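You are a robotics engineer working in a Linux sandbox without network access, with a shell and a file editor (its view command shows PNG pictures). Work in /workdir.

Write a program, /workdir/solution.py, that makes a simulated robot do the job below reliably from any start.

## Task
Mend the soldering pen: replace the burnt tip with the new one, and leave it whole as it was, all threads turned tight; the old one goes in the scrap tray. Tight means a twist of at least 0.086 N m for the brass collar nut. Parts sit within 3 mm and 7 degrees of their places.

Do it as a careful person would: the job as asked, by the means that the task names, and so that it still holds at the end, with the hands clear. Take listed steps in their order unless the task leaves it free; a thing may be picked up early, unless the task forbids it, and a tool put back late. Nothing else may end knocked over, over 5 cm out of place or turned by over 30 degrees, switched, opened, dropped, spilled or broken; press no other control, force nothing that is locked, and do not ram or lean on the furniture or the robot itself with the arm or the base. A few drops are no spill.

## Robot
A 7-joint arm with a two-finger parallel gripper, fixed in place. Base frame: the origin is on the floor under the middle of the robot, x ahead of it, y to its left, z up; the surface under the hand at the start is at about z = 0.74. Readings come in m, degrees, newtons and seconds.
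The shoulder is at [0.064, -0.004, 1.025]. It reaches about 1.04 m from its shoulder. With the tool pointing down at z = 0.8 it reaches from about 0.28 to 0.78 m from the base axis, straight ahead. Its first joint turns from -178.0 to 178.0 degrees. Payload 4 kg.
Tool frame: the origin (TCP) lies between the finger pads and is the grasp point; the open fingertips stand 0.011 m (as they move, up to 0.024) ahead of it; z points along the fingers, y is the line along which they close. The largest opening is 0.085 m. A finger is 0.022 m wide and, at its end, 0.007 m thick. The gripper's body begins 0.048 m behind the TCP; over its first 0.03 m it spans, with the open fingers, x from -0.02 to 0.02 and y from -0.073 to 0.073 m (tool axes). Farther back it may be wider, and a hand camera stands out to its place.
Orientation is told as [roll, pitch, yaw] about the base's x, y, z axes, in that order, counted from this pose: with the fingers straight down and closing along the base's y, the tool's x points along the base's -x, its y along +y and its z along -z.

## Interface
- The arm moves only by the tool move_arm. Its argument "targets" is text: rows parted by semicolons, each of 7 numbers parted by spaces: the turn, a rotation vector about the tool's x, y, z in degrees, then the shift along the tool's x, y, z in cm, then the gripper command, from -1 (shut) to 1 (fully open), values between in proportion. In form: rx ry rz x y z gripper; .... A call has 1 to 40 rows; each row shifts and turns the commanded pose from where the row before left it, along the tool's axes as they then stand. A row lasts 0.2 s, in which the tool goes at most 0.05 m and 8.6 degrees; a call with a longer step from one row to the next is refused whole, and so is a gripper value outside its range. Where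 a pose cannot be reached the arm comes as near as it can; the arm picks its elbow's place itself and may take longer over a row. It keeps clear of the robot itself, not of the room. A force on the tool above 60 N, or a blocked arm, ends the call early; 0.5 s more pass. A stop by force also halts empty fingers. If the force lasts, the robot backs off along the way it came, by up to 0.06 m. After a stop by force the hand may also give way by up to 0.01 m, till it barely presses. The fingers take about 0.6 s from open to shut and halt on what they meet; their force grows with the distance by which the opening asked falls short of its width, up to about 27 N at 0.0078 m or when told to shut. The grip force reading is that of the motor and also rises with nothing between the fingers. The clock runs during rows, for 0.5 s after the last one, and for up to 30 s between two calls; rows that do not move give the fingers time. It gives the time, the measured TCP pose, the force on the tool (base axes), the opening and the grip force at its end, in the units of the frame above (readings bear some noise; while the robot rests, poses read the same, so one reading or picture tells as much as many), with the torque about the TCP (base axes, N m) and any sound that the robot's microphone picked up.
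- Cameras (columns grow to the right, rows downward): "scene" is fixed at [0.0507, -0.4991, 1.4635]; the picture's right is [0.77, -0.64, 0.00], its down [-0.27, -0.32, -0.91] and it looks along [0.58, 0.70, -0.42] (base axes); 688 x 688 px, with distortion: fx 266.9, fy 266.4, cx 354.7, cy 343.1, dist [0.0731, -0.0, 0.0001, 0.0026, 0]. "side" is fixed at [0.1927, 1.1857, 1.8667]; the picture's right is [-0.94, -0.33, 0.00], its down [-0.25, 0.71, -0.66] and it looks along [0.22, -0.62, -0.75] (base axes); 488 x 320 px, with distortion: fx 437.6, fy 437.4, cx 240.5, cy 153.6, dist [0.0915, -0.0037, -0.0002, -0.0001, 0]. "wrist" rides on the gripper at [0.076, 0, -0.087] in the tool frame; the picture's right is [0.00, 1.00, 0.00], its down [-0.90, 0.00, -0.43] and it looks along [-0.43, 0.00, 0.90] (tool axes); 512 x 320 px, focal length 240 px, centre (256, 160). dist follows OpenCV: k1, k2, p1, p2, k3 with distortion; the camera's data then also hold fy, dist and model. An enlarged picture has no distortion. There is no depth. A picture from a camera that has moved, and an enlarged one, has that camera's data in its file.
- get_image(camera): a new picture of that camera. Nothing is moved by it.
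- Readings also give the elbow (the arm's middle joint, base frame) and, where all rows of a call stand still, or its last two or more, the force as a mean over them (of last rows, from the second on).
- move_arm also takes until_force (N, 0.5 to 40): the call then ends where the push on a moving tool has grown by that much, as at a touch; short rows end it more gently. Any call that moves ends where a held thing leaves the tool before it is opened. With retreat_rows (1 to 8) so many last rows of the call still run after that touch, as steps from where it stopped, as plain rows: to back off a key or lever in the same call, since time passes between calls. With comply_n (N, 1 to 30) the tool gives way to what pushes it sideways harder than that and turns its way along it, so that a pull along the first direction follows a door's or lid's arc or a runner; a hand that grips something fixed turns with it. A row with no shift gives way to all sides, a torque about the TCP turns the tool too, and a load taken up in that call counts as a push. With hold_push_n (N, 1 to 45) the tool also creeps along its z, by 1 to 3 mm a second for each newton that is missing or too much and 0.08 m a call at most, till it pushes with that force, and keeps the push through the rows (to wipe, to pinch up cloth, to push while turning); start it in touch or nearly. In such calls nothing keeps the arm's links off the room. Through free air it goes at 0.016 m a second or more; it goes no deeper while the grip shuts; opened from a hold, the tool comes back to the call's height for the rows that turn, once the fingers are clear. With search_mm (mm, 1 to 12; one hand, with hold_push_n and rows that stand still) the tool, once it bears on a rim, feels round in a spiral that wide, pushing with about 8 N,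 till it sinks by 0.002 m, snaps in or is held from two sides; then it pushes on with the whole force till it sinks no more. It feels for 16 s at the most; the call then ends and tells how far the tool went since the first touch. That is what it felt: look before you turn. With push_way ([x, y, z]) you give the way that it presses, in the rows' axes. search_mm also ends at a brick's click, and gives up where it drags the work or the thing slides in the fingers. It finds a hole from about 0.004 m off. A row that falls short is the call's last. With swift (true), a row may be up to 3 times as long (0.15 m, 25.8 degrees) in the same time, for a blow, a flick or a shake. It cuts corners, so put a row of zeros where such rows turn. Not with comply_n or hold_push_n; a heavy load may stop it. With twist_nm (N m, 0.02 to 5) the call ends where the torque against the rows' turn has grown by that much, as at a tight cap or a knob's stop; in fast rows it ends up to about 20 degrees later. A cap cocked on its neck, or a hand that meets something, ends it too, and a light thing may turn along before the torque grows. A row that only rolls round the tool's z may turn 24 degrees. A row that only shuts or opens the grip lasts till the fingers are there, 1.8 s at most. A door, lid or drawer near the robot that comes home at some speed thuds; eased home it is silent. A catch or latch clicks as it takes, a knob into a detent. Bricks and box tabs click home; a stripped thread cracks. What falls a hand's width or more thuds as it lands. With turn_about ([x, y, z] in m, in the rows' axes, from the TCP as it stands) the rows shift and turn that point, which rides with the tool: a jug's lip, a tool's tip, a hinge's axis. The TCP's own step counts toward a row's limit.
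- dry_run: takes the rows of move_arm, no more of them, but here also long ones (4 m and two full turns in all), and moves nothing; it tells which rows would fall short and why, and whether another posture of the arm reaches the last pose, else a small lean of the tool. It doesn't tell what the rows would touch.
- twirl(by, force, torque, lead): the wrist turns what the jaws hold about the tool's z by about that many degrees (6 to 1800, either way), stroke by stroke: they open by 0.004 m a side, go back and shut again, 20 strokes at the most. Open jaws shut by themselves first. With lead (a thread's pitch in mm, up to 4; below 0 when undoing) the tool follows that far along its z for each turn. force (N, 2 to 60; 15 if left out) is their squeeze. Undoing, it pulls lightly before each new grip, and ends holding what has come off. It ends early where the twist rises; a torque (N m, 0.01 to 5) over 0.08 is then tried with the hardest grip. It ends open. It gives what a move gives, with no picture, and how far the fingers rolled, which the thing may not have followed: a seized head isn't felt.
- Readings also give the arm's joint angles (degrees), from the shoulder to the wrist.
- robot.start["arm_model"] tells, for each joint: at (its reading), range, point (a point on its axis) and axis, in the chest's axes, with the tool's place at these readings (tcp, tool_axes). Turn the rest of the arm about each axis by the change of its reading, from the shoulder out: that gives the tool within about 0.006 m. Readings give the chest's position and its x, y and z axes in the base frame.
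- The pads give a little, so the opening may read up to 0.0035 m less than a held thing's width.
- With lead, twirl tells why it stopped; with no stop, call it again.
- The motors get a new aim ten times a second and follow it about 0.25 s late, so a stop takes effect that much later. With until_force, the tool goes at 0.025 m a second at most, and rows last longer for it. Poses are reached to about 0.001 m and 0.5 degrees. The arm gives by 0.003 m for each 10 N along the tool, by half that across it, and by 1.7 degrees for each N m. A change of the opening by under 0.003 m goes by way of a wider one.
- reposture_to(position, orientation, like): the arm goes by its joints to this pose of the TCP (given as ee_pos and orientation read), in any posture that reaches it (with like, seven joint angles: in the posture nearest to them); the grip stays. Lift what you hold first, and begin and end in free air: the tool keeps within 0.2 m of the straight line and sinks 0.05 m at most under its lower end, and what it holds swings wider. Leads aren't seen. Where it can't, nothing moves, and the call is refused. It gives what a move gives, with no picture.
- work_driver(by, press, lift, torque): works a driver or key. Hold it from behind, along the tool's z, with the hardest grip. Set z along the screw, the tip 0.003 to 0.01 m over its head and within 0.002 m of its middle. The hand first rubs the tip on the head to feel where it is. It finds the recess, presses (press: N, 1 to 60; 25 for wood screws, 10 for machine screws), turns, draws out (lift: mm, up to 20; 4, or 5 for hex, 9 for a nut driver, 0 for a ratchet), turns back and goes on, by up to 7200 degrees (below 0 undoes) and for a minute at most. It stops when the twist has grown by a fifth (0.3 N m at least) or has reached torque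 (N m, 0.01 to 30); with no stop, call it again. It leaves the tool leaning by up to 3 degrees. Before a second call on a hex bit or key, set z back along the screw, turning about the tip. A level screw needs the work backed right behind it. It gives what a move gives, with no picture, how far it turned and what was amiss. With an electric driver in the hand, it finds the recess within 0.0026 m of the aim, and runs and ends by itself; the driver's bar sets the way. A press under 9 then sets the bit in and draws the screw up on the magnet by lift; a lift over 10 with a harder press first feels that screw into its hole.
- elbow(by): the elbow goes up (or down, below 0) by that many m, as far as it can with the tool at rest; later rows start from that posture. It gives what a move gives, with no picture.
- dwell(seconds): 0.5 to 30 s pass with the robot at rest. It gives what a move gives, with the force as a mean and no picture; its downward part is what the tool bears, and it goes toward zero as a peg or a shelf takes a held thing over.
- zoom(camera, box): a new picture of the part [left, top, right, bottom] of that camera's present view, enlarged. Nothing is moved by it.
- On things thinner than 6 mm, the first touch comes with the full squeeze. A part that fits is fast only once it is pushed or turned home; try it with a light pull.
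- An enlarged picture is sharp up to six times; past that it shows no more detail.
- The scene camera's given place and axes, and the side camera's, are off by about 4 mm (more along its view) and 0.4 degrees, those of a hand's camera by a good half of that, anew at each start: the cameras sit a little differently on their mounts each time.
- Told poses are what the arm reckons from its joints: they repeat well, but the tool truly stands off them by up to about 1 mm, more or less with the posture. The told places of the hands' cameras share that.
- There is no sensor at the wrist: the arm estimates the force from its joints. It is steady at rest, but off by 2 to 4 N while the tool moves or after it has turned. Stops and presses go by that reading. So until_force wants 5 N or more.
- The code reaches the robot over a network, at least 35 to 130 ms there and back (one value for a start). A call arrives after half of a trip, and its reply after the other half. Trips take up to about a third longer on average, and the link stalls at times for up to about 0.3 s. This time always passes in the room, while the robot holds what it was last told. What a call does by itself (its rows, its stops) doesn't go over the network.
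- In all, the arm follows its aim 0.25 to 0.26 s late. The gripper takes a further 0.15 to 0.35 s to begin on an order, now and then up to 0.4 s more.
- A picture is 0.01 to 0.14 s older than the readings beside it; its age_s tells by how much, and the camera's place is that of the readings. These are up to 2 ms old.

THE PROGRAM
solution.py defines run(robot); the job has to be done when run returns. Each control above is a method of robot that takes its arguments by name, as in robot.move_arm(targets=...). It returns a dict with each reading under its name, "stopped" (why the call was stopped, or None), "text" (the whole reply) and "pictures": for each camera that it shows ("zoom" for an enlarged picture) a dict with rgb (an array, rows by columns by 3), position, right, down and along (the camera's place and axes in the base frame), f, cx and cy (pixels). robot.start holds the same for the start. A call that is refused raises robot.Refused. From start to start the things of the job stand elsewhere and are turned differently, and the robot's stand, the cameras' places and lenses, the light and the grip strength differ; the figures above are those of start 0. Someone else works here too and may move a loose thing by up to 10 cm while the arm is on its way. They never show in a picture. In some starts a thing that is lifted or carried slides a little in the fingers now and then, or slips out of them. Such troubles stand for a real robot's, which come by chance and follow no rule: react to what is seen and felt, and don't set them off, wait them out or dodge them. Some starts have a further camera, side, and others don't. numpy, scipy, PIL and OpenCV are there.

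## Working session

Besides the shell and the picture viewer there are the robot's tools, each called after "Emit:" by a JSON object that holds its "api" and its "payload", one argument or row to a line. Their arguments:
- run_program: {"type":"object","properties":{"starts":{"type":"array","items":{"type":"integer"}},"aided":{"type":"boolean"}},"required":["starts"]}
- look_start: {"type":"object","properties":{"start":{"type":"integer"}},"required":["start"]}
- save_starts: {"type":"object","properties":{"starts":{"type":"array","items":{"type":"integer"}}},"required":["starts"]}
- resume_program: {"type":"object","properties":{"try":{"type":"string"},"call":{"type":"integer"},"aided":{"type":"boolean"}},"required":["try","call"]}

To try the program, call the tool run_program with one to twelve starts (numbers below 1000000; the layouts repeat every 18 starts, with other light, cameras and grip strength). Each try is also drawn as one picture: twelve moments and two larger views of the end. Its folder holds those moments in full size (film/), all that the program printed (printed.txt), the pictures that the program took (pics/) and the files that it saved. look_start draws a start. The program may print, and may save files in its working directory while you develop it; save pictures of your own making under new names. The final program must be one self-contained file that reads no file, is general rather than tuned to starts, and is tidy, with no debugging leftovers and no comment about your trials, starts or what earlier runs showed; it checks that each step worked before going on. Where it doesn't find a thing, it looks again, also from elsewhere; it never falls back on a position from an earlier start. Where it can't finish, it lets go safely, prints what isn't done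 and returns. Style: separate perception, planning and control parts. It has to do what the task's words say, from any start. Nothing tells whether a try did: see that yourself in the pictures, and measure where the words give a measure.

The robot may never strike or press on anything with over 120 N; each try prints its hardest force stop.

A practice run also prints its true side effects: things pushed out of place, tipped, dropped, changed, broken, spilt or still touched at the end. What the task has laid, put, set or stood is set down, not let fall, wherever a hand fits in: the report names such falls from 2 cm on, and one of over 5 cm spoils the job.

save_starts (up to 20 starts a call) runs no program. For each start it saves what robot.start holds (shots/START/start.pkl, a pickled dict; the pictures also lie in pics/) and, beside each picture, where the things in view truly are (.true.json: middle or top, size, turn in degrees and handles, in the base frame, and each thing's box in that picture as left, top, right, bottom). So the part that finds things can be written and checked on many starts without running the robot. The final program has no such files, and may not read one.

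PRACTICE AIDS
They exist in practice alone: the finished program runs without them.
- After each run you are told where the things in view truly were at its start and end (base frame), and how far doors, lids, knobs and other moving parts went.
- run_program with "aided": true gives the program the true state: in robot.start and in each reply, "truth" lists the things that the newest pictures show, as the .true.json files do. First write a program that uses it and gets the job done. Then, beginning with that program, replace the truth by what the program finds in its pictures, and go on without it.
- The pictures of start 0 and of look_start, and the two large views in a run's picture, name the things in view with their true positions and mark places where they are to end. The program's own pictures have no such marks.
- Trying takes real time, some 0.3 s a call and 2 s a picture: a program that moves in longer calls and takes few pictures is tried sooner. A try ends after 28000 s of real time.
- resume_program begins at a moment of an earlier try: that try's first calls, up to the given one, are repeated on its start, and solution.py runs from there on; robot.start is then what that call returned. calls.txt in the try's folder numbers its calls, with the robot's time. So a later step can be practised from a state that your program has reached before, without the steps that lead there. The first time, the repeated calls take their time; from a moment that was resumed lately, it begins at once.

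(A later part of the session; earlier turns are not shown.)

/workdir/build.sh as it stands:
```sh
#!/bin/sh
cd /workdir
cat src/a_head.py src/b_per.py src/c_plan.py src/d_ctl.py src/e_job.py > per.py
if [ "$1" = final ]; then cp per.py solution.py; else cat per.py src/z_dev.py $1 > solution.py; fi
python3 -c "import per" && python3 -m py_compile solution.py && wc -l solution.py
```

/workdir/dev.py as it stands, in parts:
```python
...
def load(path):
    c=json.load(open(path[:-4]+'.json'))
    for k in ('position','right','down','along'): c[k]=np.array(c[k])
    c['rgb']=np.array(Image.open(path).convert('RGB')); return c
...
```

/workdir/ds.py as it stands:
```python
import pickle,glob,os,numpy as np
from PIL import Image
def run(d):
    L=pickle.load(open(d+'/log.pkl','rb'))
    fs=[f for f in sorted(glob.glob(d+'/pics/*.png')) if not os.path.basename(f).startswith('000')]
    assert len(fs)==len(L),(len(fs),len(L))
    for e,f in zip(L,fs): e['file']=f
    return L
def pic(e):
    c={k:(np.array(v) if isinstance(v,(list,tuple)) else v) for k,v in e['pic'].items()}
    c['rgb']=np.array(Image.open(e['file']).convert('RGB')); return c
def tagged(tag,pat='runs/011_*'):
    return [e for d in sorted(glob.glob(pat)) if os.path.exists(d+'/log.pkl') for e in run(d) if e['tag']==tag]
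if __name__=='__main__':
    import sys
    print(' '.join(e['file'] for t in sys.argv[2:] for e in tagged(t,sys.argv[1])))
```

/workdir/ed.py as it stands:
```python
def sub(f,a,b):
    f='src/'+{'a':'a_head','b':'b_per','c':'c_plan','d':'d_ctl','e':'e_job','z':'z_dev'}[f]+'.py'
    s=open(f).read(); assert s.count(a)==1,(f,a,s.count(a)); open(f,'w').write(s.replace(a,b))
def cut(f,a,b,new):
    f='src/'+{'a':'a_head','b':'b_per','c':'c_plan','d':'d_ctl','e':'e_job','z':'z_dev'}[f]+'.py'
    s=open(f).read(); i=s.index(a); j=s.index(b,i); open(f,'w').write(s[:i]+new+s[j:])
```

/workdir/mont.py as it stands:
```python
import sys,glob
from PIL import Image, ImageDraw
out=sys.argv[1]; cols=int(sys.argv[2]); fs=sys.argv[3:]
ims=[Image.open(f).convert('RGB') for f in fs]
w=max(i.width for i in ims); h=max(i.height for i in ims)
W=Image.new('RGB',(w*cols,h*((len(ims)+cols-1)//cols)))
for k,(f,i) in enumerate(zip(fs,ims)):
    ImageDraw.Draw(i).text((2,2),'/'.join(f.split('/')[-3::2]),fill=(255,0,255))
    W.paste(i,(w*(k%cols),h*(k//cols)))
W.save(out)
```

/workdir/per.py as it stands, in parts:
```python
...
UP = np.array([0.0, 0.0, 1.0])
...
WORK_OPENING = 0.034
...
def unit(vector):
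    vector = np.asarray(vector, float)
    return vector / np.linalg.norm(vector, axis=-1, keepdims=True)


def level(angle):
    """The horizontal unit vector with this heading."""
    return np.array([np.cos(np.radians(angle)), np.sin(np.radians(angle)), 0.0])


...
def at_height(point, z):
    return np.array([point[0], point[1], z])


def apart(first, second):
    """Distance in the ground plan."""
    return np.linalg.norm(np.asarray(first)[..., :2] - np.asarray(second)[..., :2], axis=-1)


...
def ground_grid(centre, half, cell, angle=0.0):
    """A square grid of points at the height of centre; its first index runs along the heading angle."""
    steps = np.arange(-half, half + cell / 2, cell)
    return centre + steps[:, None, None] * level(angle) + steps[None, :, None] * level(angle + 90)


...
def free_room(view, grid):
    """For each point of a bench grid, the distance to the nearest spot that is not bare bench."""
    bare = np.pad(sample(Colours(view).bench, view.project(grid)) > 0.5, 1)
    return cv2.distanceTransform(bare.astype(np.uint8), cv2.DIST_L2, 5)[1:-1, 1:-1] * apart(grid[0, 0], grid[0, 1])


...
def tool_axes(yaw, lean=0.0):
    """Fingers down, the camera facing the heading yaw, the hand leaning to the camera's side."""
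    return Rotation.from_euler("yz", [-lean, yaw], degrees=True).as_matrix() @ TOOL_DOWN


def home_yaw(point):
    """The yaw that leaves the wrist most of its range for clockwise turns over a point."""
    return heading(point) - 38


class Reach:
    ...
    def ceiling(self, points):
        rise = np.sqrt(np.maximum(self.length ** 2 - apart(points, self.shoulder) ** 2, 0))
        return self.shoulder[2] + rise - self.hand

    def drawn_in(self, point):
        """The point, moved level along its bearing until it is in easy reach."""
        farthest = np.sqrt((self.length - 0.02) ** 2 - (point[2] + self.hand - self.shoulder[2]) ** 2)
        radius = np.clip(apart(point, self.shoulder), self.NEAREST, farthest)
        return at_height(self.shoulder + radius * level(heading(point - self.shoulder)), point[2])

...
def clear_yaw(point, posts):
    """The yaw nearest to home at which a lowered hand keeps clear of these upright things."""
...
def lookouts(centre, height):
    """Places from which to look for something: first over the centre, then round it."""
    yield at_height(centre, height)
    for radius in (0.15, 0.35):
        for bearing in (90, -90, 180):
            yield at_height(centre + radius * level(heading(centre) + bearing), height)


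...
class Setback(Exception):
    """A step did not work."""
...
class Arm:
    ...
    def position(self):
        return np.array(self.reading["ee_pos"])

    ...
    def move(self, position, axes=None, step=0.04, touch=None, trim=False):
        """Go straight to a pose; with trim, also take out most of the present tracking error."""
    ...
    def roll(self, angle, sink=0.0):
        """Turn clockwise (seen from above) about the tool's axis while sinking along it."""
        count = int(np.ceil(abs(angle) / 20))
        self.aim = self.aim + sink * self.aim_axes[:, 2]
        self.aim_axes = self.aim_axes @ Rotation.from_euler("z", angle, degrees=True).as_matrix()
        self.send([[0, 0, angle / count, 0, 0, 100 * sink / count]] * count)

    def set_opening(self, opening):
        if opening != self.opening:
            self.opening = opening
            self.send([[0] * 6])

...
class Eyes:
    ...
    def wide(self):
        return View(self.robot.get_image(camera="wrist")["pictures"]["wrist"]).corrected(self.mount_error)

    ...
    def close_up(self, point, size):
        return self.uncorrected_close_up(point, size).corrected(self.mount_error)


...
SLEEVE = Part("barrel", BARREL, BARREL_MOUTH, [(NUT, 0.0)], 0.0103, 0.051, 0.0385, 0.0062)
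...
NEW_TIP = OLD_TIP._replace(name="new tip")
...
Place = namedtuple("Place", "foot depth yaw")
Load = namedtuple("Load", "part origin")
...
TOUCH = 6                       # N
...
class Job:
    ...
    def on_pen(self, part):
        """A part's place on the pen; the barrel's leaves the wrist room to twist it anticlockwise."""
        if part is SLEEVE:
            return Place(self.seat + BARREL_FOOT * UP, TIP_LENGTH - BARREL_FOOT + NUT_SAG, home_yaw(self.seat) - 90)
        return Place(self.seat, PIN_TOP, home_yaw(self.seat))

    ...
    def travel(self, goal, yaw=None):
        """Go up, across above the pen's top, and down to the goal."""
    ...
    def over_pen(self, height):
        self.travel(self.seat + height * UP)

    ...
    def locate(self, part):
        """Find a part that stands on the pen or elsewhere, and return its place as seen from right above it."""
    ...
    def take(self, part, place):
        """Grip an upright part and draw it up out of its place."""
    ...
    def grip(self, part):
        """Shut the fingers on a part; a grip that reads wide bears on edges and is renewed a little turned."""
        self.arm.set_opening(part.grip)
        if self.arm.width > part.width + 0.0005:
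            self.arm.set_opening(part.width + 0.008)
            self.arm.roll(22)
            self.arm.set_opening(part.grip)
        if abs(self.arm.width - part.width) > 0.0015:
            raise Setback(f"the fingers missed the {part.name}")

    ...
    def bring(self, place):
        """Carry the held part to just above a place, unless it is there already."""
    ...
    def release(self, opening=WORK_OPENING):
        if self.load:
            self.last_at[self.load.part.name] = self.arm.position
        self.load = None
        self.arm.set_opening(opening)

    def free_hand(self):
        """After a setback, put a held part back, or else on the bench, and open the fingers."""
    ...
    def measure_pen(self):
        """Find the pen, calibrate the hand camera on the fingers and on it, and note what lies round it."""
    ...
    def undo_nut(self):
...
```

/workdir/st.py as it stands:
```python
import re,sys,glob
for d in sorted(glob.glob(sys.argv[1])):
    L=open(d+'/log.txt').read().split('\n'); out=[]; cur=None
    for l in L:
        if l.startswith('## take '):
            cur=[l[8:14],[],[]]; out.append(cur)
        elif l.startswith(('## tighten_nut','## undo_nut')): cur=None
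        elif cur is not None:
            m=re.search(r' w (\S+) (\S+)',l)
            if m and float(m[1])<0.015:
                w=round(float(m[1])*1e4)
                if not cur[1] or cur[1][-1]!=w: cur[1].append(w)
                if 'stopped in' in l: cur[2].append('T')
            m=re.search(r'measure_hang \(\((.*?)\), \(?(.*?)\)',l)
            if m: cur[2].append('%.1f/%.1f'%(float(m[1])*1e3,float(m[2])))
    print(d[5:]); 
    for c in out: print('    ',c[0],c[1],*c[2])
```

View /workdir/m.png

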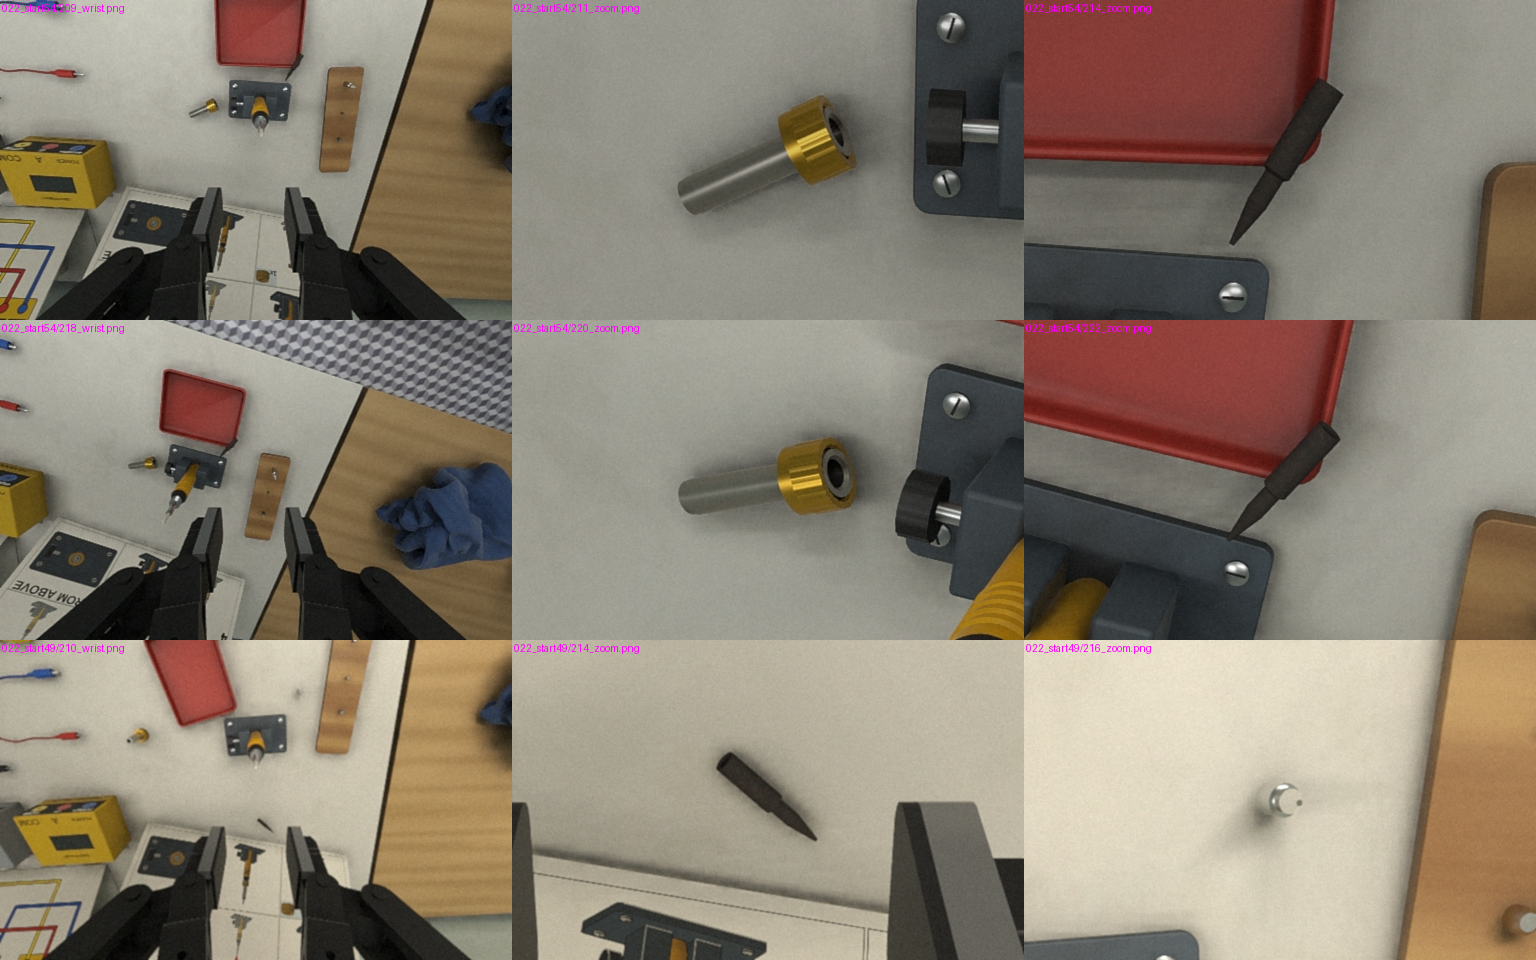

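```bash
cd /workdir && python3 - <<'E'
from ed import sub, cut
cut('e','    def grip(self, part):','    def bring(self','''    def grip(self, part):
        """Shut the fingers on a part; a grip that reads wide bears on edges and is renewed a little turned."""
        self.arm.set_opening(0)
        if self.arm.width > part.width + 0.0005:
            self.arm.set_opening(part.width + 0.008)
            self.arm.roll(22)
            self.arm.set_opening(0)
        if abs(self.arm.width - part.width) > 0.0015:
            raise Setback(f"the fingers missed the {part.name}")

    def work_free(self):
        """Lift the held part a little, twisting it anticlockwise under a light pull wherever it sticks.

        The undone nut settles into the start of its thread when it is let go, and so holds the barrel.
        """
        free = self.arm.aim + 0.018 * UP
        for _ in range(4):
            if not self.arm.move(free, step=0.003, touch=TOUCH) and self.arm.position[2] > free[2] - 0.003:
                self.arm.set_opening(self.load.part.grip)
                return True
            self.arm.roll(-25, sink=-0.003)
        return False

''')
E
cat > x_lie.py <<'E'

def _run(robot):
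    job=Job(robot); arm=job.arm
    rng=np.random.default_rng(int(abs(robot.start['ee_pos'][0])*1e4))
    job.measure_pen(); job.undo_nut()
    job.over_pen(0.1); v=job.eyes.wide()
    grid=ground_grid(at_height(job.seat,job.bench),0.2,0.003); room=free_room(v,grid)
    ok=(room>0.04)&(apart(grid,job.seat)>0.11)&(job.reach.ceiling(grid)>1.03)&(apart(grid,job.reach.shoulder)>0.38)
    if ok.sum()<5: ok=(room>0.025)&(apart(grid,job.seat)>0.1)&(job.reach.ceiling(grid)>1.03)&(apart(grid,job.reach.shoulder)>0.36)
    spots=grid[ok]; a=spots[rng.integers(len(spots))]; far=spots[apart(spots,a)>0.1]
    b=far[rng.integers(len(far))] if len(far) and rng.random()<0.65 else job.rest.centre-0.035*level(job.rest.angle)*np.sign(level(job.rest.angle)@job.rest.centre)
    for part,foot in((SLEEVE,a),(NEW_TIP,b)):
        for k in range(3):
            try: job.take(part,job.locate(part)); break
            except Setback as e: print(e); job.free_hand()
        pl=Place(foot,0.03,clear_yaw(foot,[job.seat]))
        job.bring(pl)
        hang=job.hang()
        for k in range(50):
            d=rng.uniform(0,360)
            if level(d)@unit(job.seat-foot)<0.1 and level(d)@unit(foot*[1,1,0])<0.5: break
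        axes=Rotation.from_rotvec(28*level(d+90),degrees=True).as_matrix()@tool_axes(pl.yaw)
        td=foot-hang*axes[:,2]
        arm.move(td+0.025*UP,axes); arm.move(td+0.008*UP,step=0.003,touch=TOUCH)
        job.release(0.018); arm.move(arm.aim-0.06*axes[:,2],step=0.02); arm.set_opening(WORK_OPENING); arm.move(foot+0.15*UP,tool_axes(pl.yaw))
    print({n:robot.T[n] for n in('bar','nut','new')},'call',robot.n)
    _pk.dump(dict(me=job.eyes.mount_error,seat=job.seat,a=a,b=b),open('state.pkl','wb'))
    for n,last in(('bar',a),('new',b)):
        for lo in [at_height(last-0.07*level(home_yaw(last)),1.0)]+list(lookouts(last,1.07))[:3]:
            job.travel(job.reach.drawn_in(lo)); job.eyes.wide()
            job.eyes.close_up(np.array(robot.T[n][0])+[*rng.uniform(-.008,.008,2),0],0.085)
E
./build.sh x_lie.py
```

```text
1200 solution.py
```

Emit:
{"api": "run_program", "payload": {
  "starts": [42,43,44,45,46,47,48,49,50,54],
  "aided": true
}}

```text
start 42: the program ran to its end; ended at 292 s after 195 calls; force stops 0; side effects: none; picture: runs/026_start42/film.png
truly, at the start (base frame, m): new tip middle [0.465, 0.458, 0.772], turned -71.0 degrees; steel barrel middle [0.6, 0.4, 0.902], turned -90.0 degrees; brass collar nut middle [0.6, 0.4, 0.875], turned -90.0 degrees; burnt tip middle [0.6, 0.4, 0.922], turned -90.0 degrees; scrap top [0.582, 0.227, 0.744], turned -71.0 degrees; yellow patch plug middle [0.435, 0.074, 0.746], turned 0.0 degrees; blue patch plug middle [0.482, 0.084, 0.746], turned 0.0 degrees; red patch plug middle [0.576, 0.087, 0.746], turned 0.0 degrees
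truly, at the end (base frame, m): new tip middle [0.476, 0.467, 0.754], turned -90.0 degrees; steel barrel middle [0.516, 0.302, 0.766], turned 26.0 degrees; brass collar nut middle [0.517, 0.302, 0.746], turned -113.0 degrees; burnt tip middle [0.6, 0.4, 0.922], turned -86.0 degrees; scrap top [0.582, 0.227, 0.744], turned -71.0 degrees; scrap tray middle [0.582, 0.227, 0.749], turned -71.0 degrees; wooden tip rest middle [0.531, 0.48, 0.751], turned -71.0 degrees; tip leaflet middle [0.856, 0.376, 0.873], turned -96.0 degrees; red patch plug middle [0.576, 0.087, 0.746], turned 0.0 degrees; blue patch plug middle [0.482, 0.084, 0.746], turned 0.0 degrees; yellow patch plug middle [0.435, 0.074, 0.746], turned 0.0 degrees
{'bar': ([0.516, 0.302, 0.766], 26.0, 0), 'nut': ([0.517, 0.302, 0.746], -113.0, 0), 'new': ([0.476, 0.467, 0.754], -90.0, 90)} call 163
end t 292.3 calls 195

start 43: the program ran to its end; ended at 269 s after 200 calls; force stops 0; side effects: none; picture: runs/026_start43/film.png
truly, at the start (base frame, m): new tip middle [0.452, 0.327, 0.772], turned -87.0 degrees; steel barrel middle [0.55, 0.25, 0.902], turned -90.0 degrees; brass collar nut middle [0.55, 0.25, 0.875], turned -90.0 degrees; scrap top [0.535, 0.078, 0.744], turned -97.0 degrees
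truly, at the end (base frame, m): new tip middle [0.465, 0.34, 0.754], turned -134.0 degrees; steel barrel middle [0.511, 0.399, 0.748], turned 106.0 degrees; brass collar nut middle [0.533, 0.4, 0.751], turned 102.0 degrees; burnt tip middle [0.544, 0.401, 0.747], turned -61.0 degrees; scrap top [0.535, 0.078, 0.744], turned -97.0 degrees; tip leaflet middle [0.766, 0.213, 0.873], turned -86.0 degrees; scrap tray middle [0.535, 0.078, 0.749], turned -97.0 degrees; wooden tip rest middle [0.522, 0.331, 0.751], turned -87.0 degrees; red patch plug middle [0.526, -0.063, 0.746], turned 0.0 degrees; blue patch plug middle [0.432, -0.066, 0.746], turned 0.0 degrees
{'bar': ([0.511, 0.399, 0.748], 106.0, 96), 'nut': ([0.533, 0.4, 0.751], 102.0, 93), 'new': ([0.465, 0.34, 0.754], -134.0, 90)} call 168
end t 268.5 calls 200

start 44: the program ran to its end; ended at 291 s after 196 calls; force stops 0; side effects: none; picture: runs/026_start44/film.png
truly, at the start (base frame, m): new tip middle [0.38, 0.578, 0.772], turned -111.0 degrees; steel barrel middle [0.5, 0.4, 0.902], turned -90.0 degrees; brass collar nut middle [0.5, 0.4, 0.875], turned -90.0 degrees; scrap top [0.494, 0.228, 0.744], turned -75.0 degrees
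truly, at the end (base frame, m): new tip middle [0.399, 0.317, 0.744], turned -96.0 degrees; steel barrel middle [0.59, 0.318, 0.766], turned -61.0 degrees; brass collar nut middle [0.59, 0.318, 0.746], turned 158.0 degrees; burnt tip middle [0.501, 0.4, 0.922], turned -89.0 degrees; scrap top [0.494, 0.228, 0.744], turned -75.0 degrees; scrap tray middle [0.494, 0.228, 0.749], turned -75.0 degrees; red patch plug middle [0.476, 0.087, 0.746], turned 0.0 degrees; blue patch plug middle [0.382, 0.084, 0.746], turned 0.0 degrees; tip leaflet middle [0.765, 0.336, 0.873], turned -106.0 degrees; yellow patch plug middle [0.335, 0.074, 0.746], turned 0.0 degrees; black patch plug middle [0.523, -0.063, 0.746], turned 0.0 degrees; white patch plug middle [0.429, -0.066, 0.744], turned 0.0 degrees; red patch lead middle [0.476, -0.085, 0.743]
{'bar': ([0.59, 0.318, 0.766], -61.0, 0), 'nut': ([0.59, 0.318, 0.746], 158.0, 0), 'new': ([0.399, 0.317, 0.744], -96.0, 90)} call 164
end t 290.8 calls 196

start 45: the program ran to its end; ended at 276 s after 196 calls; force stops 0; side effects: none; picture: runs/026_start45/film.png
truly, at the start (base frame, m): new tip middle [0.312, 0.514, 0.772], turned -77.0 degrees; steel barrel middle [0.4, 0.4, 0.902], turned -90.0 degrees; brass collar nut middle [0.4, 0.4, 0.875], turned -90.0 degrees; burnt tip middle [0.4, 0.4, 0.922], turned -90.0 degrees; scrap top [0.287, 0.291, 0.744], turned -77.0 degrees; red patch plug middle [0.376, 0.087, 0.746], turned 0.0 degrees; scrap tray middle [0.287, 0.291, 0.749], turned -77.0 degrees; blue patch plug middle [0.282, 0.084, 0.746], turned 0.0 degrees; tip leaflet middle [0.667, 0.38, 0.873], turned -83.0 degrees; yellow patch plug middle [0.235, 0.074, 0.746], turned 0.0 degrees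; black patch plug middle [0.423, -0.063, 0.746], turned 0.0 degrees
truly, at the end (base frame, m): new tip middle [0.492, 0.323, 0.744], turned 154.0 degrees; steel barrel middle [0.49, 0.241, 0.766], turned 1.0 degrees; brass collar nut middle [0.49, 0.241, 0.746], turned 130.0 degrees; burnt tip middle [0.4, 0.4, 0.922], turned -90.0 degrees; scrap top [0.287, 0.291, 0.744], turned -77.0 degrees; tip leaflet middle [0.667, 0.38, 0.873], turned -83.0 degrees; red patch plug middle [0.376, 0.087, 0.746], turned 0.0 degrees; scrap tray middle [0.287, 0.291, 0.749], turned -77.0 degrees
{'bar': ([0.49, 0.241, 0.766], 1.0, 0), 'nut': ([0.49, 0.241, 0.746], 130.0, 0), 'new': ([0.492, 0.323, 0.744], 154.0, 90)} call 164
end t 275.6 calls 196

start 46: the program ran to its end; ended at 263 s after 195 calls; force stops 0; side effects: none; picture: runs/026_start46/film.png
truly, at the start (base frame, m): new tip middle [0.374, 0.536, 0.772], turned -79.0 degrees; steel barrel middle [0.45, 0.4, 0.902], turned -90.0 degrees; brass collar nut middle [0.45, 0.4, 0.875], turned -90.0 degrees; burnt tip middle [0.45, 0.4, 0.922], turned -90.0 degrees; scrap top [0.348, 0.272, 0.744], turned -90.0 degrees; scrap tray middle [0.348, 0.272, 0.749], turned -90.0 degrees; blue patch plug middle [0.332, 0.084, 0.746], turned 0.0 degrees; yellow patch plug middle [0.285, 0.074, 0.746], turned 0.0 degrees
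truly, at the end (base frame, m): new tip middle [0.383, 0.528, 0.754], turned -65.0 degrees; steel barrel middle [0.518, 0.294, 0.766], turned 15.0 degrees; brass collar nut middle [0.519, 0.294, 0.746], turned 115.0 degrees; burnt tip middle [0.45, 0.4, 0.922], turned -91.0 degrees; scrap top [0.348, 0.272, 0.744], turned -90.0 degrees; tip leaflet middle [0.693, 0.359, 0.873], turned -92.0 degrees; wooden tip rest middle [0.443, 0.55, 0.751], turned -79.0 degrees; scrap tray middle [0.348, 0.272, 0.749], turned -90.0 degrees
{'bar': ([0.518, 0.294, 0.766], 15.0, 0), 'nut': ([0.519, 0.294, 0.746], 115.0, 0), 'new': ([0.383, 0.528, 0.754], -65.0, 90)} call 163
end t 262.6 calls 195

start 47: the program ran to its end; ended at 279 s after 195 calls; force stops 0; side effects: none; picture: runs/026_start47/film.png
truly, at the start (base frame, m): new tip middle [0.441, 0.479, 0.772], turned -100.0 degrees; steel barrel middle [0.6, 0.35, 0.902], turned -90.0 degrees; brass collar nut middle [0.6, 0.35, 0.875], turned -90.0 degrees; scrap top [0.584, 0.224, 0.744], turned -127.0 degrees
truly, at the end (base frame, m): new tip middle [0.452, 0.467, 0.754], turned -89.0 degrees; steel barrel middle [0.496, 0.184, 0.766], turned 19.0 degrees; brass collar nut middle [0.496, 0.184, 0.746], turned -151.0 degrees; burnt tip middle [0.6, 0.35, 0.922], turned -86.0 degrees; scrap top [0.584, 0.224, 0.744], turned -127.0 degrees; wooden tip rest middle [0.51, 0.466, 0.751], turned -100.0 degrees; scrap tray middle [0.584, 0.224, 0.749], turned -127.0 degrees; tip leaflet middle [0.825, 0.348, 0.873], turned -89.0 degrees
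{'bar': ([0.496, 0.184, 0.766], 19.0, 0), 'nut': ([0.496, 0.184, 0.746], -151.0, 0), 'new': ([0.452, 0.467, 0.754], -89.0, 90)} call 163
end t 278.8 calls 195

start 48: the program ran to its end; ended at 286 s after 195 calls; force stops 0; side effects: none; picture: runs/026_start48/film.png
truly, at the start (base frame, m): new tip middle [0.396, 0.461, 0.772], turned -87.0 degrees; steel barrel middle [0.45, 0.3, 0.902], turned -90.0 degrees; brass collar nut middle [0.45, 0.3, 0.875], turned -90.0 degrees; burnt tip middle [0.45, 0.3, 0.922], turned -90.0 degrees; scrap top [0.439, 0.167, 0.744], turned -68.0 degrees; scrap tray middle [0.439, 0.167, 0.749], turned -68.0 degrees; blue patch plug middle [0.332, -0.016, 0.746], turned 0.0 degrees; red patch plug middle [0.426, -0.013, 0.746], turned 0.0 degrees
truly, at the end (base frame, m): new tip middle [0.363, 0.385, 0.744], turned -79.0 degrees; steel barrel middle [0.541, 0.377, 0.766], turned 6.0 degrees; brass collar nut middle [0.541, 0.378, 0.746], turned -155.0 degrees; burnt tip middle [0.451, 0.3, 0.922], turned -89.0 degrees; scrap top [0.439, 0.167, 0.744], turned -68.0 degrees; tip leaflet middle [0.709, 0.261, 0.873], turned -97.0 degrees; scrap tray middle [0.439, 0.167, 0.749], turned -68.0 degrees; wooden tip rest middle [0.465, 0.464, 0.751], turned -87.0 degrees; red patch plug middle [0.426, -0.013, 0.746], turned 0.0 degrees
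{'bar': ([0.541, 0.377, 0.766], 6.0, 0), 'nut': ([0.541, 0.378, 0.746], -155.0, 0), 'new': ([0.363, 0.385, 0.744], -79.0, 90)} call 163
end t 285.4 calls 195

start 49: the program ran to its end; ended at 271 s after 195 calls; force stops 0; side effects: none; picture: runs/026_start49/film.png
truly, at the start (base frame, m): new tip middle [0.326, 0.449, 0.772], turned -97.0 degrees; steel barrel middle [0.45, 0.3, 0.902], turned -90.0 degrees; brass collar nut middle [0.45, 0.3, 0.875], turned -90.0 degrees; burnt tip middle [0.45, 0.3, 0.922], turned -90.0 degrees; scrap top [0.352, 0.212, 0.744], turned -78.0 degrees; blue patch plug middle [0.332, -0.016, 0.746], turned 0.0 degrees; red patch plug middle [0.426, -0.013, 0.746], turned 0.0 degrees; scrap tray middle [0.352, 0.212, 0.749], turned -78.0 degrees; yellow patch plug middle [0.285, -0.026, 0.746], turned 0.0 degrees
truly, at the end (base frame, m): new tip middle [0.336, 0.445, 0.754], turned 32.0 degrees; steel barrel middle [0.464, 0.14, 0.766], turned -8.0 degrees; brass collar nut middle [0.464, 0.14, 0.746], turned -140.0 degrees; burnt tip middle [0.45, 0.3, 0.922], turned -90.0 degrees; scrap top [0.352, 0.212, 0.744], turned -78.0 degrees; wooden tip rest middle [0.395, 0.44, 0.751], turned -97.0 degrees; scrap tray middle [0.352, 0.212, 0.749], turned -78.0 degrees; tip leaflet middle [0.752, 0.247, 0.873], turned -106.0 degrees
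{'bar': ([0.464, 0.14, 0.766], -8.0, 0), 'nut': ([0.464, 0.14, 0.746], -140.0, 0), 'new': ([0.336, 0.445, 0.754], 32.0, 90)} call 163
end t 270.8 calls 195

start 50: the program ran to its end; ended at 277 s after 193 calls; force stops 0; side effects: none; picture: runs/026_start50/film.png
truly, at the start (base frame, m): new tip middle [0.429, 0.544, 0.772], turned -103.0 degrees; steel barrel middle [0.55, 0.4, 0.902], turned -90.0 degrees; brass collar nut middle [0.55, 0.4, 0.875], turned -90.0 degrees; scrap top [0.466, 0.292, 0.744], turned -124.0 degrees
truly, at the end (base frame, m): new tip middle [0.435, 0.526, 0.754], turned 80.0 degrees; steel barrel middle [0.584, 0.262, 0.766], turned 14.0 degrees; brass collar nut middle [0.584, 0.262, 0.746], turned 24.0 degrees; burnt tip middle [0.55, 0.4, 0.922], turned -90.0 degrees; scrap top [0.466, 0.292, 0.744], turned -124.0 degrees; tip leaflet middle [0.773, 0.37, 0.873], turned -96.0 degrees; scrap tray middle [0.466, 0.292, 0.749], turned -124.0 degrees; wooden tip rest middle [0.497, 0.528, 0.751], turned -103.0 degrees
{'bar': ([0.584, 0.262, 0.766], 14.0, 0), 'nut': ([0.584, 0.262, 0.746], 24.0, 0), 'new': ([0.435, 0.526, 0.754], 80.0, 90)} call 161
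end t 277.4 calls 193

start 54: the program ran to its end; ended at 296 s after 196 calls; force stops 0; side effects: none; picture: runs/026_start54/film.png
truly, at the start (base frame, m): new tip middle [0.461, 0.588, 0.772], turned -84.0 degrees; steel barrel middle [0.5, 0.45, 0.902], turned -90.0 degrees; brass collar nut middle [0.5, 0.45, 0.875], turned -90.0 degrees; burnt tip middle [0.5, 0.45, 0.922], turned -90.0 degrees; scrap top [0.395, 0.442, 0.744], turned -178.0 degrees
truly, at the end (base frame, m): new tip middle [0.498, 0.321, 0.744], turned -155.0 degrees; steel barrel middle [0.582, 0.299, 0.766], turned 9.0 degrees; brass collar nut middle [0.582, 0.298, 0.746], turned -146.0 degrees; burnt tip middle [0.5, 0.45, 0.922], turned -90.0 degrees; scrap top [0.395, 0.442, 0.744], turned -178.0 degrees; red patch plug middle [0.476, 0.137, 0.746], turned 0.0 degrees; blue patch plug middle [0.382, 0.134, 0.746], turned 0.0 degrees; black patch plug middle [0.523, -0.013, 0.746], turned 0.0 degrees; yellow patch plug middle [0.335, 0.124, 0.746], turned 0.0 degrees; white patch plug middle [0.429, -0.016, 0.744], turned 0.0 degrees; red patch lead middle [0.476, -0.035, 0.743]; blue patch lead middle [0.382, -0.035, 0.743]; tip leaflet middle [0.814, 0.39, 0.873], turned -99.0 degrees; scrap tray middle [0.395, 0.442, 0.749], turned -178.0 degrees
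{'bar': ([0.582, 0.299, 0.766], 9.0, 0), 'nut': ([0.582, 0.298, 0.746], -146.0, 0), 'new': ([0.498, 0.321, 0.744], -155.0, 90)} call 164
end t 295.7 calls 196
```

```bash
cd /workdir && cat > lg.sh <<'E'
#!/bin/sh
# lg.sh dir pattern n
grep -n '' $1/log.txt | sed -n "/$2/,\$p" | head -$3 | sed -e 's/F \[[^,]*, [^,]*, \([^]]*\)\] [-0-9.]* /F\1 /' -e 's/np.float64//g' -e 's/array//g' -e 's/stopped in row \([0-9]*\): the \(.\{14\}\)[^|{]*/STOP\1 \2 /' -e 's/  */ /g' | cut -c1-${4:-250}
E
chmod +x lg.sh; ./lg.sh runs/026_start43 '## take barrel' 30; python3 st.py 'runs/026*' | grep barrel
```

```text
129:## take barrel Place(foot=([0.5502, 0.2499, 0.8761]), depth=0.07600000000000001, yaw=(-103.5757812768838)) 
130:108 move 169.7 [0.5505, 0.2502, 0.9616] [0.0, -0.3, -103.4] F3.2 w 0.0344 0.1 [3, -1, 51] 
131:109 move 170.6 [0.5496, 0.2497, 0.9345] [-0.1, -0.3, -103.3] F3.2 w 0.0344 0.0 [2, -1, 51] 
132:110 move 172.2 [0.5508, 0.2503, 0.9148] [0.1, 0.2, -103.7] F-0.9 w 0.0344 0.1 [2, -2, 51] 12 
133:## grip barrel 
134:111 move 173.6 [0.5504, 0.2502, 0.9147] [0.0, 0.1, -103.6] F-0.2 w 0.0108 26.0 [2, -2, 51] | bar ([0.55, 0.249, 0.902], -85.0, 0) | old ([0.55, 0.25, 0.922], -90.0, 1)
135:## work_free 
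136:112 move 175.0 [0.5504, 0.2502, 0.9204] [0.0, 0.1, -103.6] F-2.0 w 0.0108 25.7 [2, -1, 51] 6 STOP4 force on the t | bar ([0.55, 0.249, 0.908], -85.0, 0)
137:113 move 175.9 [0.55, 0.25, 0.9214] [0.0, 0.0, -78.4] F-2.9 w 0.0108 26.1 [-5, 3, 72] | bar ([0.55, 0.249, 0.909], -60.0, 0) | nut ([0.55, 0.25, 0.882], -47.0, 1) | old ([0.55, 0.249, 0.922], -90.0, 1)
138:114 move 177.3 [0.5503, 0.2501, 0.9324] [0.0, 0.1, -78.5] F-1.2 w 0.0108 25.4 [-5, 3, 72] 6 | bar ([0.55, 0.249, 0.919], -60.0, 0) | nut ([0.55, 0.25, 0.893], -47.0, 1) | old ([0.55, 0.25, 0.922], -92.0, 1)
139:115 move 178.5 [0.5504, 0.2499, 0.9324] [0.0, 0.3, -78.5] F-1.5 w 0.0108 15.8 [-5, 3, 73] | bar ([0.55, 0.249, 0.919], -59.0, 1) | nut ([0.55, 0.25, 0.893], -46.0, 1)
140:116 move 182.8 [0.55, 0.2486, 1.0259] [-0.1, 0.1, -78.5] F0.8 w 0.0108 16.0 [-5, 3, 73] 12 | bar ([0.55, 0.248, 1.013], -58.0, 2) | nut ([0.55, 0.25, 0.987], -45.0, 1) | old ([0.55, 0.248, 1.011], -92.0, 5)
141:## hang 
142:117 dwel 183.9 [0.5501, 0.2487, 1.026] [0.0, 0.1, -78.5] F0.4 w 0.0108 16.0 [-5, 3, 73] 
143:118 zoom [161, 155, 348, 272] 
144: > measure_hang ((0.03666836486960445), (0.8517397282120766))
145: > clear_yaw -0.8580974283567215
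146:## bring Place(foot=([0.5332, 0.4039, 0.7401]), depth=0.03, yaw=(-0.8580974283567215)) 
147:119 move 189.5 [0.5371, 0.3736, 0.8436] [0.0, 0.0, -1.0] F0.7 w 0.0108 15.7 [-20, 17, 130] | bar ([0.538, 0.374, 0.83], 20.0, 2) | nut ([0.536, 0.374, 0.804], 33.0, 1) | old ([0.538, 0.373, 0.829], -14.0, 5)
148:## hang 
149:120 dwel 190.6 [0.537, 0.3737, 0.844] [0.0, 0.0, -1.0] F1.4 w 0.0108 16.0 [-20, 17, 130] | bar ([0.538, 0.374, 0.831], 20.0, 2) | nut ([0.536, 0.374, 0.805], 33.0, 1) | old ([0.538, 0.374, 0.829], -14.0, 5)
150:121 zoom [161, 154, 348, 271] 
151: > measure_hang ((0.03668704050014415), (0.8597218008222142))
152:122 move 191.6 [0.5333, 0.4032, 0.8447] [-0.1, 0.0, -1.0] F-1.1 w 0.0108 16.1 [-20, 17, 129] | bar ([0.534, 0.404, 0.831], 20.0, 2) | nut ([0.533, 0.404, 0.805], 33.0, 1) | old ([0.535, 0.403, 0.83], -14.0, 5)
153:## hang 
154:123 dwel 192.7 [0.5332, 0.4032, 0.8443] [0.0, 0.0, -1.0] F-1.7 w 0.0108 16.3 [-20, 17, 129] 
155:124 zoom [160, 155, 349, 273] 
156: > measure_hang ((0.0366422220500189), (0.8321520728987178))
157:125 move 194.2 [0.5158, 0.4027, 0.7979] [2.1, -28.0, -1.4] F-0.1 w 0.0108 15.9 [8, 38, 94] | bar ([0.523, 0.403, 0.787], 22.0, 26) | nut ([0.533, 0.404, 0.763], 36.0, 26) | old ([0.537, 0.403, 0.76], -24.0, 39)
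158:126 move 196.0 [0.5162, 0.4025, 0.7808] [2.0, -28.0, -1.4] F2.9 w 0.0104 16.3 [9, 38, 93] 6 | bar ([0.519, 0.403, 0.768], 32.0, 52) | nut ([0.54, 0.403, 0.752], 45.0, 47) | old ([0.542, 0.403, 0.752], -44.0, 67)
     barrel [113, 108] T 38.3/0.9 38.4/0.9 38.4/0.9
     barrel [108, 104] T 36.7/0.9 36.7/0.9 36.6/0.8
     barrel [112, 108] T 38.9/1.0 38.9/0.9 38.9/0.9 T
     barrel [112, 104] T 37.8/1.0 37.8/0.9 37.8/0.9
     barrel [112, 107, 105, 107, 105] T 37.9/1.0 37.9/0.9 37.9/0.9
     barrel [112, 108] T 38.4/0.9 38.4/0.9 38.4/0.9
     barrel [112, 104] T 37.9/0.9 37.9/0.9 37.9/0.9
     barrel [113, 103] T 39.1/1.0 39.2/0.9 39.2/0.9
     barrel [110, 106] 39.3/0.9 39.3/0.9 39.3/1.0
     barrel [112, 108] T 38.4/1.0 38.3/0.8 38.3/0.9
```

```bash
cd /workdir && for d in runs/02[3456]_*; do echo -n "${d#runs/}: "; sed -n '/## work_free/,/## hang/p' $d/log.txt | awk '/## work_free/{n++} n==1' | grep -o '| \(bar\|old\) ([^)]*)' | awk '{printf "%s%s ", substr($2,1,1), $NF}' | tr -d ')'; echo; done | awk '{printf "%-55s%s", $0, (NR%2?"":"\n")}'
cat > x_jam.py <<'E'

def _run(robot):
    job=Job(robot); arm=job.arm
    rng=np.random.default_rng(int(abs(robot.start['ee_pos'][0])*1e4))
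    job.measure_pen(); job.undo_nut()
    pl=job.on_pen(SLEEVE); out=[]
    job.travel(pl.foot+0.086*UP,pl.yaw)
    for k in range(24):
        off=(0.0005+0.00005*k)*level(rng.uniform(0,360))
        arm.move(pl.foot+(SLEEVE.hold+0.01)*UP,tool_axes(pl.yaw),trim=True)
        arm.move(pl.foot+SLEEVE.hold*UP,step=0.005,trim=True)
        job.grip(SLEEVE); job.load=Load(SLEEVE,pl); ok=job.work_free()
        arm.move(arm.aim+off)
        t=arm.move(arm.aim+0.022*UP,step=0.005,touch=12)
        o=robot.T['old']; b=robot.T['bar']
        out.append(f"{k}:{round(o[0][2]*1000)-922}/{o[2]}/{b[2]}{'T'*t}{'' if ok else 'stuck'}")
        arm.move(arm.aim-off)
        arm.move(pl.foot+(SLEEVE.hold-0.002)*UP,step=0.005,touch=8)
        job.release(0.02)
        if robot.T['bar'][0][2]>0.904 or robot.T['old'][0][2]>0.924: out.append('JAM'); break
    print(*out)
E
./build.sh x_jam.py
```

```text
023_start100: b1 o1 b1 o1                              023_start101: b0 o1 b0 b0 b0 b0 o1                     
023_start102: b0 o1 b0 b0 o1 b0 o1 b1 o1               023_start103: b0 b0 b0 b0 o0 b0                        
023_start104: b0 b0 b0 b0 b0 o0                        023_start105: b0 b0 b0 o1 b0 b0                        
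023_start106: b0 o1 b0 b0 b0                           023_start107: b0 b0 b0 b0 o1 b0 o0                     
023_start25: b0 b0 b0 b0 o1 b0                         023_start30: b0 b0 b0 b0                               
023_start37: b0 b0 b0 b0 b0 o0                         023_start43: b0 b0 b0 b0                               
024_start10: b0 b0 b0 o1 b0 o1                         024_start11: b0 o1 b0 b0 o1 b0 o1                      
024_start12: b0 b0 b0 b0 o0                            024_start13: b0 b0 b0 b0 b0 o0                         
024_start14: b0 b0 o1 b0 b0 o1                         024_start15: b0 b0 b0 b0                               
024_start2: b0 b0 b0 b0 o1 b0 o1                       024_start3: b0 o1 b0 b0 b0 b0 b0 b0 b0 b0 o0 o1 b0     
024_start4: b0 b0 b0 b0 o1 b0                          024_start5: b0 b0 b0 o0 b0 o1 b0 o0                    
024_start8: b0 o1 b0 b0 o0 b0 o1 b0                    024_start9: b0 o1 b0 o1 b0 b0                          
025_start200: b0 b0 o1 b0 o1 b0 b0 o0                  025_start201: b0 b0 b0 o1 b0 o1 b0 o1                  
025_start202: b0 b0 b0 b0 b0                           025_start203: b0 o1 b0 b0 b0 b0 o0                     
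025_start204: b0 b0 o0                                 025_start205: b0 o1 b0 o1 b0 o1                        
025_start206: b0 b0 o1 b0 b0 o1 b0 o0                  025_start207: b0 o1 b0 b0 b0 b0 o1                     
025_start208: b0 b0 o0                                 025_start209: b0 b0 b0 b1                              
025_start210: b0 b0 b0 b1 o1                           025_start211: b0 b0 b0 b0 b0                           
026_start42: b0 b0 b0 b0 b0 o1                         026_start43: b0 b0 o1 b0 o1 b1 b2 o5                   
026_start44: b0 b0 b0 b0 o1                            026_start45: b0 b0 b0 b0                               
026_start46: b0 b0 o1 b0 b0 o0                         026_start47: b0 o1 b0 o1 b1 b1 b1 o0                   
026_start48: b0 b0 o1 b0 o1 b0                         026_start49: b0 b0 o1 b0 b0                            
026_start50: b0 o1 b0                                  026_start54: b1 b0 o1 b0 b0                            
1190 solution.py
```

Emit:
{"api": "run_program", "payload": {
  "starts": [43,45,48,49],
  "aided": true
}}

```text
start 43: the program ran to its end; ended at 562 s after 428 calls; force stops 0; side effects: none; picture: runs/027_start43/film.png
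truly, at the start (base frame, m): new tip middle [0.452, 0.327, 0.772], turned -87.0 degrees; steel barrel middle [0.55, 0.25, 0.902], turned -90.0 degrees; brass collar nut middle [0.55, 0.25, 0.875], turned -90.0 degrees; scrap top [0.535, 0.078, 0.744], turned -97.0 degrees
truly, at the end (base frame, m): new tip middle [0.452, 0.327, 0.772], turned -87.0 degrees; steel barrel middle [0.55, 0.25, 0.902], turned 58.0 degrees; brass collar nut middle [0.55, 0.25, 0.881], turned 45.0 degrees; burnt tip middle [0.55, 0.249, 0.922], turned -124.0 degrees; scrap top [0.535, 0.078, 0.744], turned -97.0 degrees; wooden tip rest middle [0.522, 0.331, 0.751], turned -87.0 degrees; tip leaflet middle [0.766, 0.213, 0.873], turned -86.0 degrees; scrap tray middle [0.535, 0.078, 0.749], turned -97.0 degrees; red patch plug middle [0.526, -0.063, 0.746], turned 0.0 degrees; blue patch plug middle [0.432, -0.066, 0.746], turned 0.0 degrees; yellow patch plug middle [0.385, -0.076, 0.746], turned 0.0 degrees
0:0/1/0 1:0/0/0 2:0/0/0 3:0/1/0 4:1/3/1 5:1/3/3 6:0/1/1 7:0/1/0 8:0/1/0 9:0/1/0 10:1/3/1 11:1/3/2 12:1/3/1 13:0/1/0 14:4/4/1 15:0/1/1 16:1/3/1 17:0/1/0 18:0/1/0 19:2/3/1 20:1/3/1 21:1/3/0 22:2/3/3 23:9/5/3
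end t 561.5 calls 428

start 45: the program ran to its end; ended at 592 s after 448 calls; force stops 0; side effects: none; picture: runs/027_start45/film.png
truly, at the start (base frame, m): new tip middle [0.312, 0.514, 0.772], turned -77.0 degrees; steel barrel middle [0.4, 0.4, 0.902], turned -90.0 degrees; brass collar nut middle [0.4, 0.4, 0.875], turned -90.0 degrees; burnt tip middle [0.4, 0.4, 0.922], turned -90.0 degrees; scrap top [0.287, 0.291, 0.744], turned -77.0 degrees; red patch plug middle [0.376, 0.087, 0.746], turned 0.0 degrees; scrap tray middle [0.287, 0.291, 0.749], turned -77.0 degrees; blue patch plug middle [0.282, 0.084, 0.746], turned 0.0 degrees; tip leaflet middle [0.667, 0.38, 0.873], turned -83.0 degrees; yellow patch plug middle [0.235, 0.074, 0.746], turned 0.0 degrees; black patch plug middle [0.423, -0.063, 0.746], turned 0.0 degrees
truly, at the end (base frame, m): new tip middle [0.312, 0.514, 0.772], turned -77.0 degrees; steel barrel middle [0.4, 0.4, 0.902], turned 99.0 degrees; brass collar nut middle [0.4, 0.4, 0.881], turned 122.0 degrees; burnt tip middle [0.401, 0.4, 0.922], turned -92.0 degrees; scrap top [0.287, 0.291, 0.744], turned -77.0 degrees; wooden tip rest middle [0.381, 0.53, 0.751], turned -77.0 degrees; scrap tray middle [0.287, 0.291, 0.749], turned -77.0 degrees; tip leaflet middle [0.667, 0.38, 0.873], turned -83.0 degrees; red patch plug middle [0.376, 0.087, 0.746], turned 0.0 degrees; blue patch plug middle [0.282, 0.084, 0.746], turned 0.0 degrees; yellow patch plug middle [0.235, 0.074, 0.746], turned 0.0 degrees
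0:0/0/0 1:0/0/0 2:1/2/0 3:0/0/0 4:0/1/0 5:0/1/1 6:0/1/0 7:0/1/0 8:1/3/0 9:0/1/0 10:1/3/1 11:0/0/0 12:1/4/2 13:0/1/0 14:0/1/0 15:0/1/1 16:1/3/1 17:0/1/1 18:1/3/2 19:1/3/2 20:6/5/1 21:3/4/2 22:1/3/0 23:1/1/1
end t 592.0 calls 448

start 48: the program ran to its end; ended at 616 s after 451 calls; force stops 0; side effects: none; picture: runs/027_start48/film.png
truly, at the start (base frame, m): new tip middle [0.396, 0.461, 0.772], turned -87.0 degrees; steel barrel middle [0.45, 0.3, 0.902], turned -90.0 degrees; brass collar nut middle [0.45, 0.3, 0.875], turned -90.0 degrees; burnt tip middle [0.45, 0.3, 0.922], turned -90.0 degrees; scrap top [0.439, 0.167, 0.744], turned -68.0 degrees; scrap tray middle [0.439, 0.167, 0.749], turned -68.0 degrees; blue patch plug middle [0.332, -0.016, 0.746], turned 0.0 degrees; red patch plug middle [0.426, -0.013, 0.746], turned 0.0 degrees
truly, at the end (base frame, m): new tip middle [0.396, 0.461, 0.772], turned -87.0 degrees; steel barrel middle [0.45, 0.3, 0.902], turned 23.0 degrees; brass collar nut middle [0.45, 0.3, 0.881], turned 84.0 degrees; burnt tip middle [0.45, 0.3, 0.922], turned -76.0 degrees; scrap top [0.439, 0.167, 0.744], turned -68.0 degrees; scrap tray middle [0.439, 0.167, 0.749], turned -68.0 degrees; wooden tip rest middle [0.466, 0.464, 0.751], turned -87.0 degrees; tip leaflet middle [0.709, 0.261, 0.873], turned -97.0 degrees; red patch plug middle [0.426, -0.013, 0.746], turned 0.0 degrees; blue patch plug middle [0.332, -0.016, 0.746], turned 0.0 degrees; yellow patch plug middle [0.285, -0.026, 0.746], turned 0.0 degrees
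0:0/0/0 1:0/0/0 2:0/1/0 3:1/3/1 4:0/0/0 5:1/3/3 6:0/1/1 7:0/0/0 8:0/1/0 9:0/0/0 10:0/1/0 11:0/0/0 12:0/1/0 13:0/2/0 14:0/1/0 15:1/3/0 16:1/3/1 17:0/1/0 18:1/3/2 19:0/1/1 20:2/3/1 21:0/1/1 22:0/1/0 23:0/1/0
end t 615.5 calls 451

start 49: the program ran to its end; ended at 569 s after 427 calls; force stops 0; side effects: none; picture: runs/027_start49/film.png
truly, at the start (base frame, m): new tip middle [0.326, 0.449, 0.772], turned -97.0 degrees; steel barrel middle [0.45, 0.3, 0.902], turned -90.0 degrees; brass collar nut middle [0.45, 0.3, 0.875], turned -90.0 degrees; burnt tip middle [0.45, 0.3, 0.922], turned -90.0 degrees; scrap top [0.352, 0.212, 0.744], turned -78.0 degrees; blue patch plug middle [0.332, -0.016, 0.746], turned 0.0 degrees; red patch plug middle [0.426, -0.013, 0.746], turned 0.0 degrees; scrap tray middle [0.352, 0.212, 0.749], turned -78.0 degrees; yellow patch plug middle [0.285, -0.026, 0.746], turned 0.0 degrees
truly, at the end (base frame, m): new tip middle [0.326, 0.449, 0.772], turned -97.0 degrees; steel barrel middle [0.45, 0.301, 0.902], turned 88.0 degrees; brass collar nut middle [0.45, 0.3, 0.881], turned 83.0 degrees; burnt tip middle [0.45, 0.3, 0.922], turned -101.0 degrees; scrap top [0.352, 0.212, 0.744], turned -78.0 degrees; scrap tray middle [0.352, 0.212, 0.749], turned -78.0 degrees; wooden tip rest middle [0.395, 0.44, 0.751], turned -97.0 degrees; tip leaflet middle [0.752, 0.247, 0.873], turned -106.0 degrees; red patch plug middle [0.426, -0.013, 0.746], turned 0.0 degrees; blue patch plug middle [0.332, -0.016, 0.746], turned 0.0 degrees; yellow patch plug middle [0.285, -0.026, 0.746], turned 0.0 degrees
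0:0/0/0 1:0/0/0 2:0/0/0 3:0/1/0 4:0/0/0 5:0/1/1 6:1/0/0 7:1/3/1 8:0/0/0 9:0/1/1 10:0/1/0 11:0/1/0 12:0/1/0 13:0/1/0 14:0/1/0 15:0/1/0 16:1/2/0 17:0/1/0 18:0/1/2 19:0/0/0 20:1/3/2 21:0/2/1 22:0/1/0 23:0/1/0
end t 569.2 calls 427
```

```bash
cd /workdir && python3 - <<'E'
from ed import sub, cut
sub('e','''        self.arm.set_opening(0)
        if self.arm.width > part.width + 0.0005:''','''        self.arm.set_opening(part.grip)
        if self.arm.width > part.width + 0.0005:''')
sub('e','''            self.arm.set_opening(0)
        if abs''','''            self.arm.set_opening(part.grip)
        if abs''')
sub('e','''                self.arm.set_opening(self.load.part.grip)
''','')
import ds,subprocess,glob
fs=[]
for d in sorted(glob.glob('runs/026_*'))[:6]:
    L=ds.run(d)[-8:]
    fs+=[L[0]['file'],L[1]['file']]
subprocess.run(['python3','mont.py','m.png','4']+fs)
E
```

```text
(no output)
```

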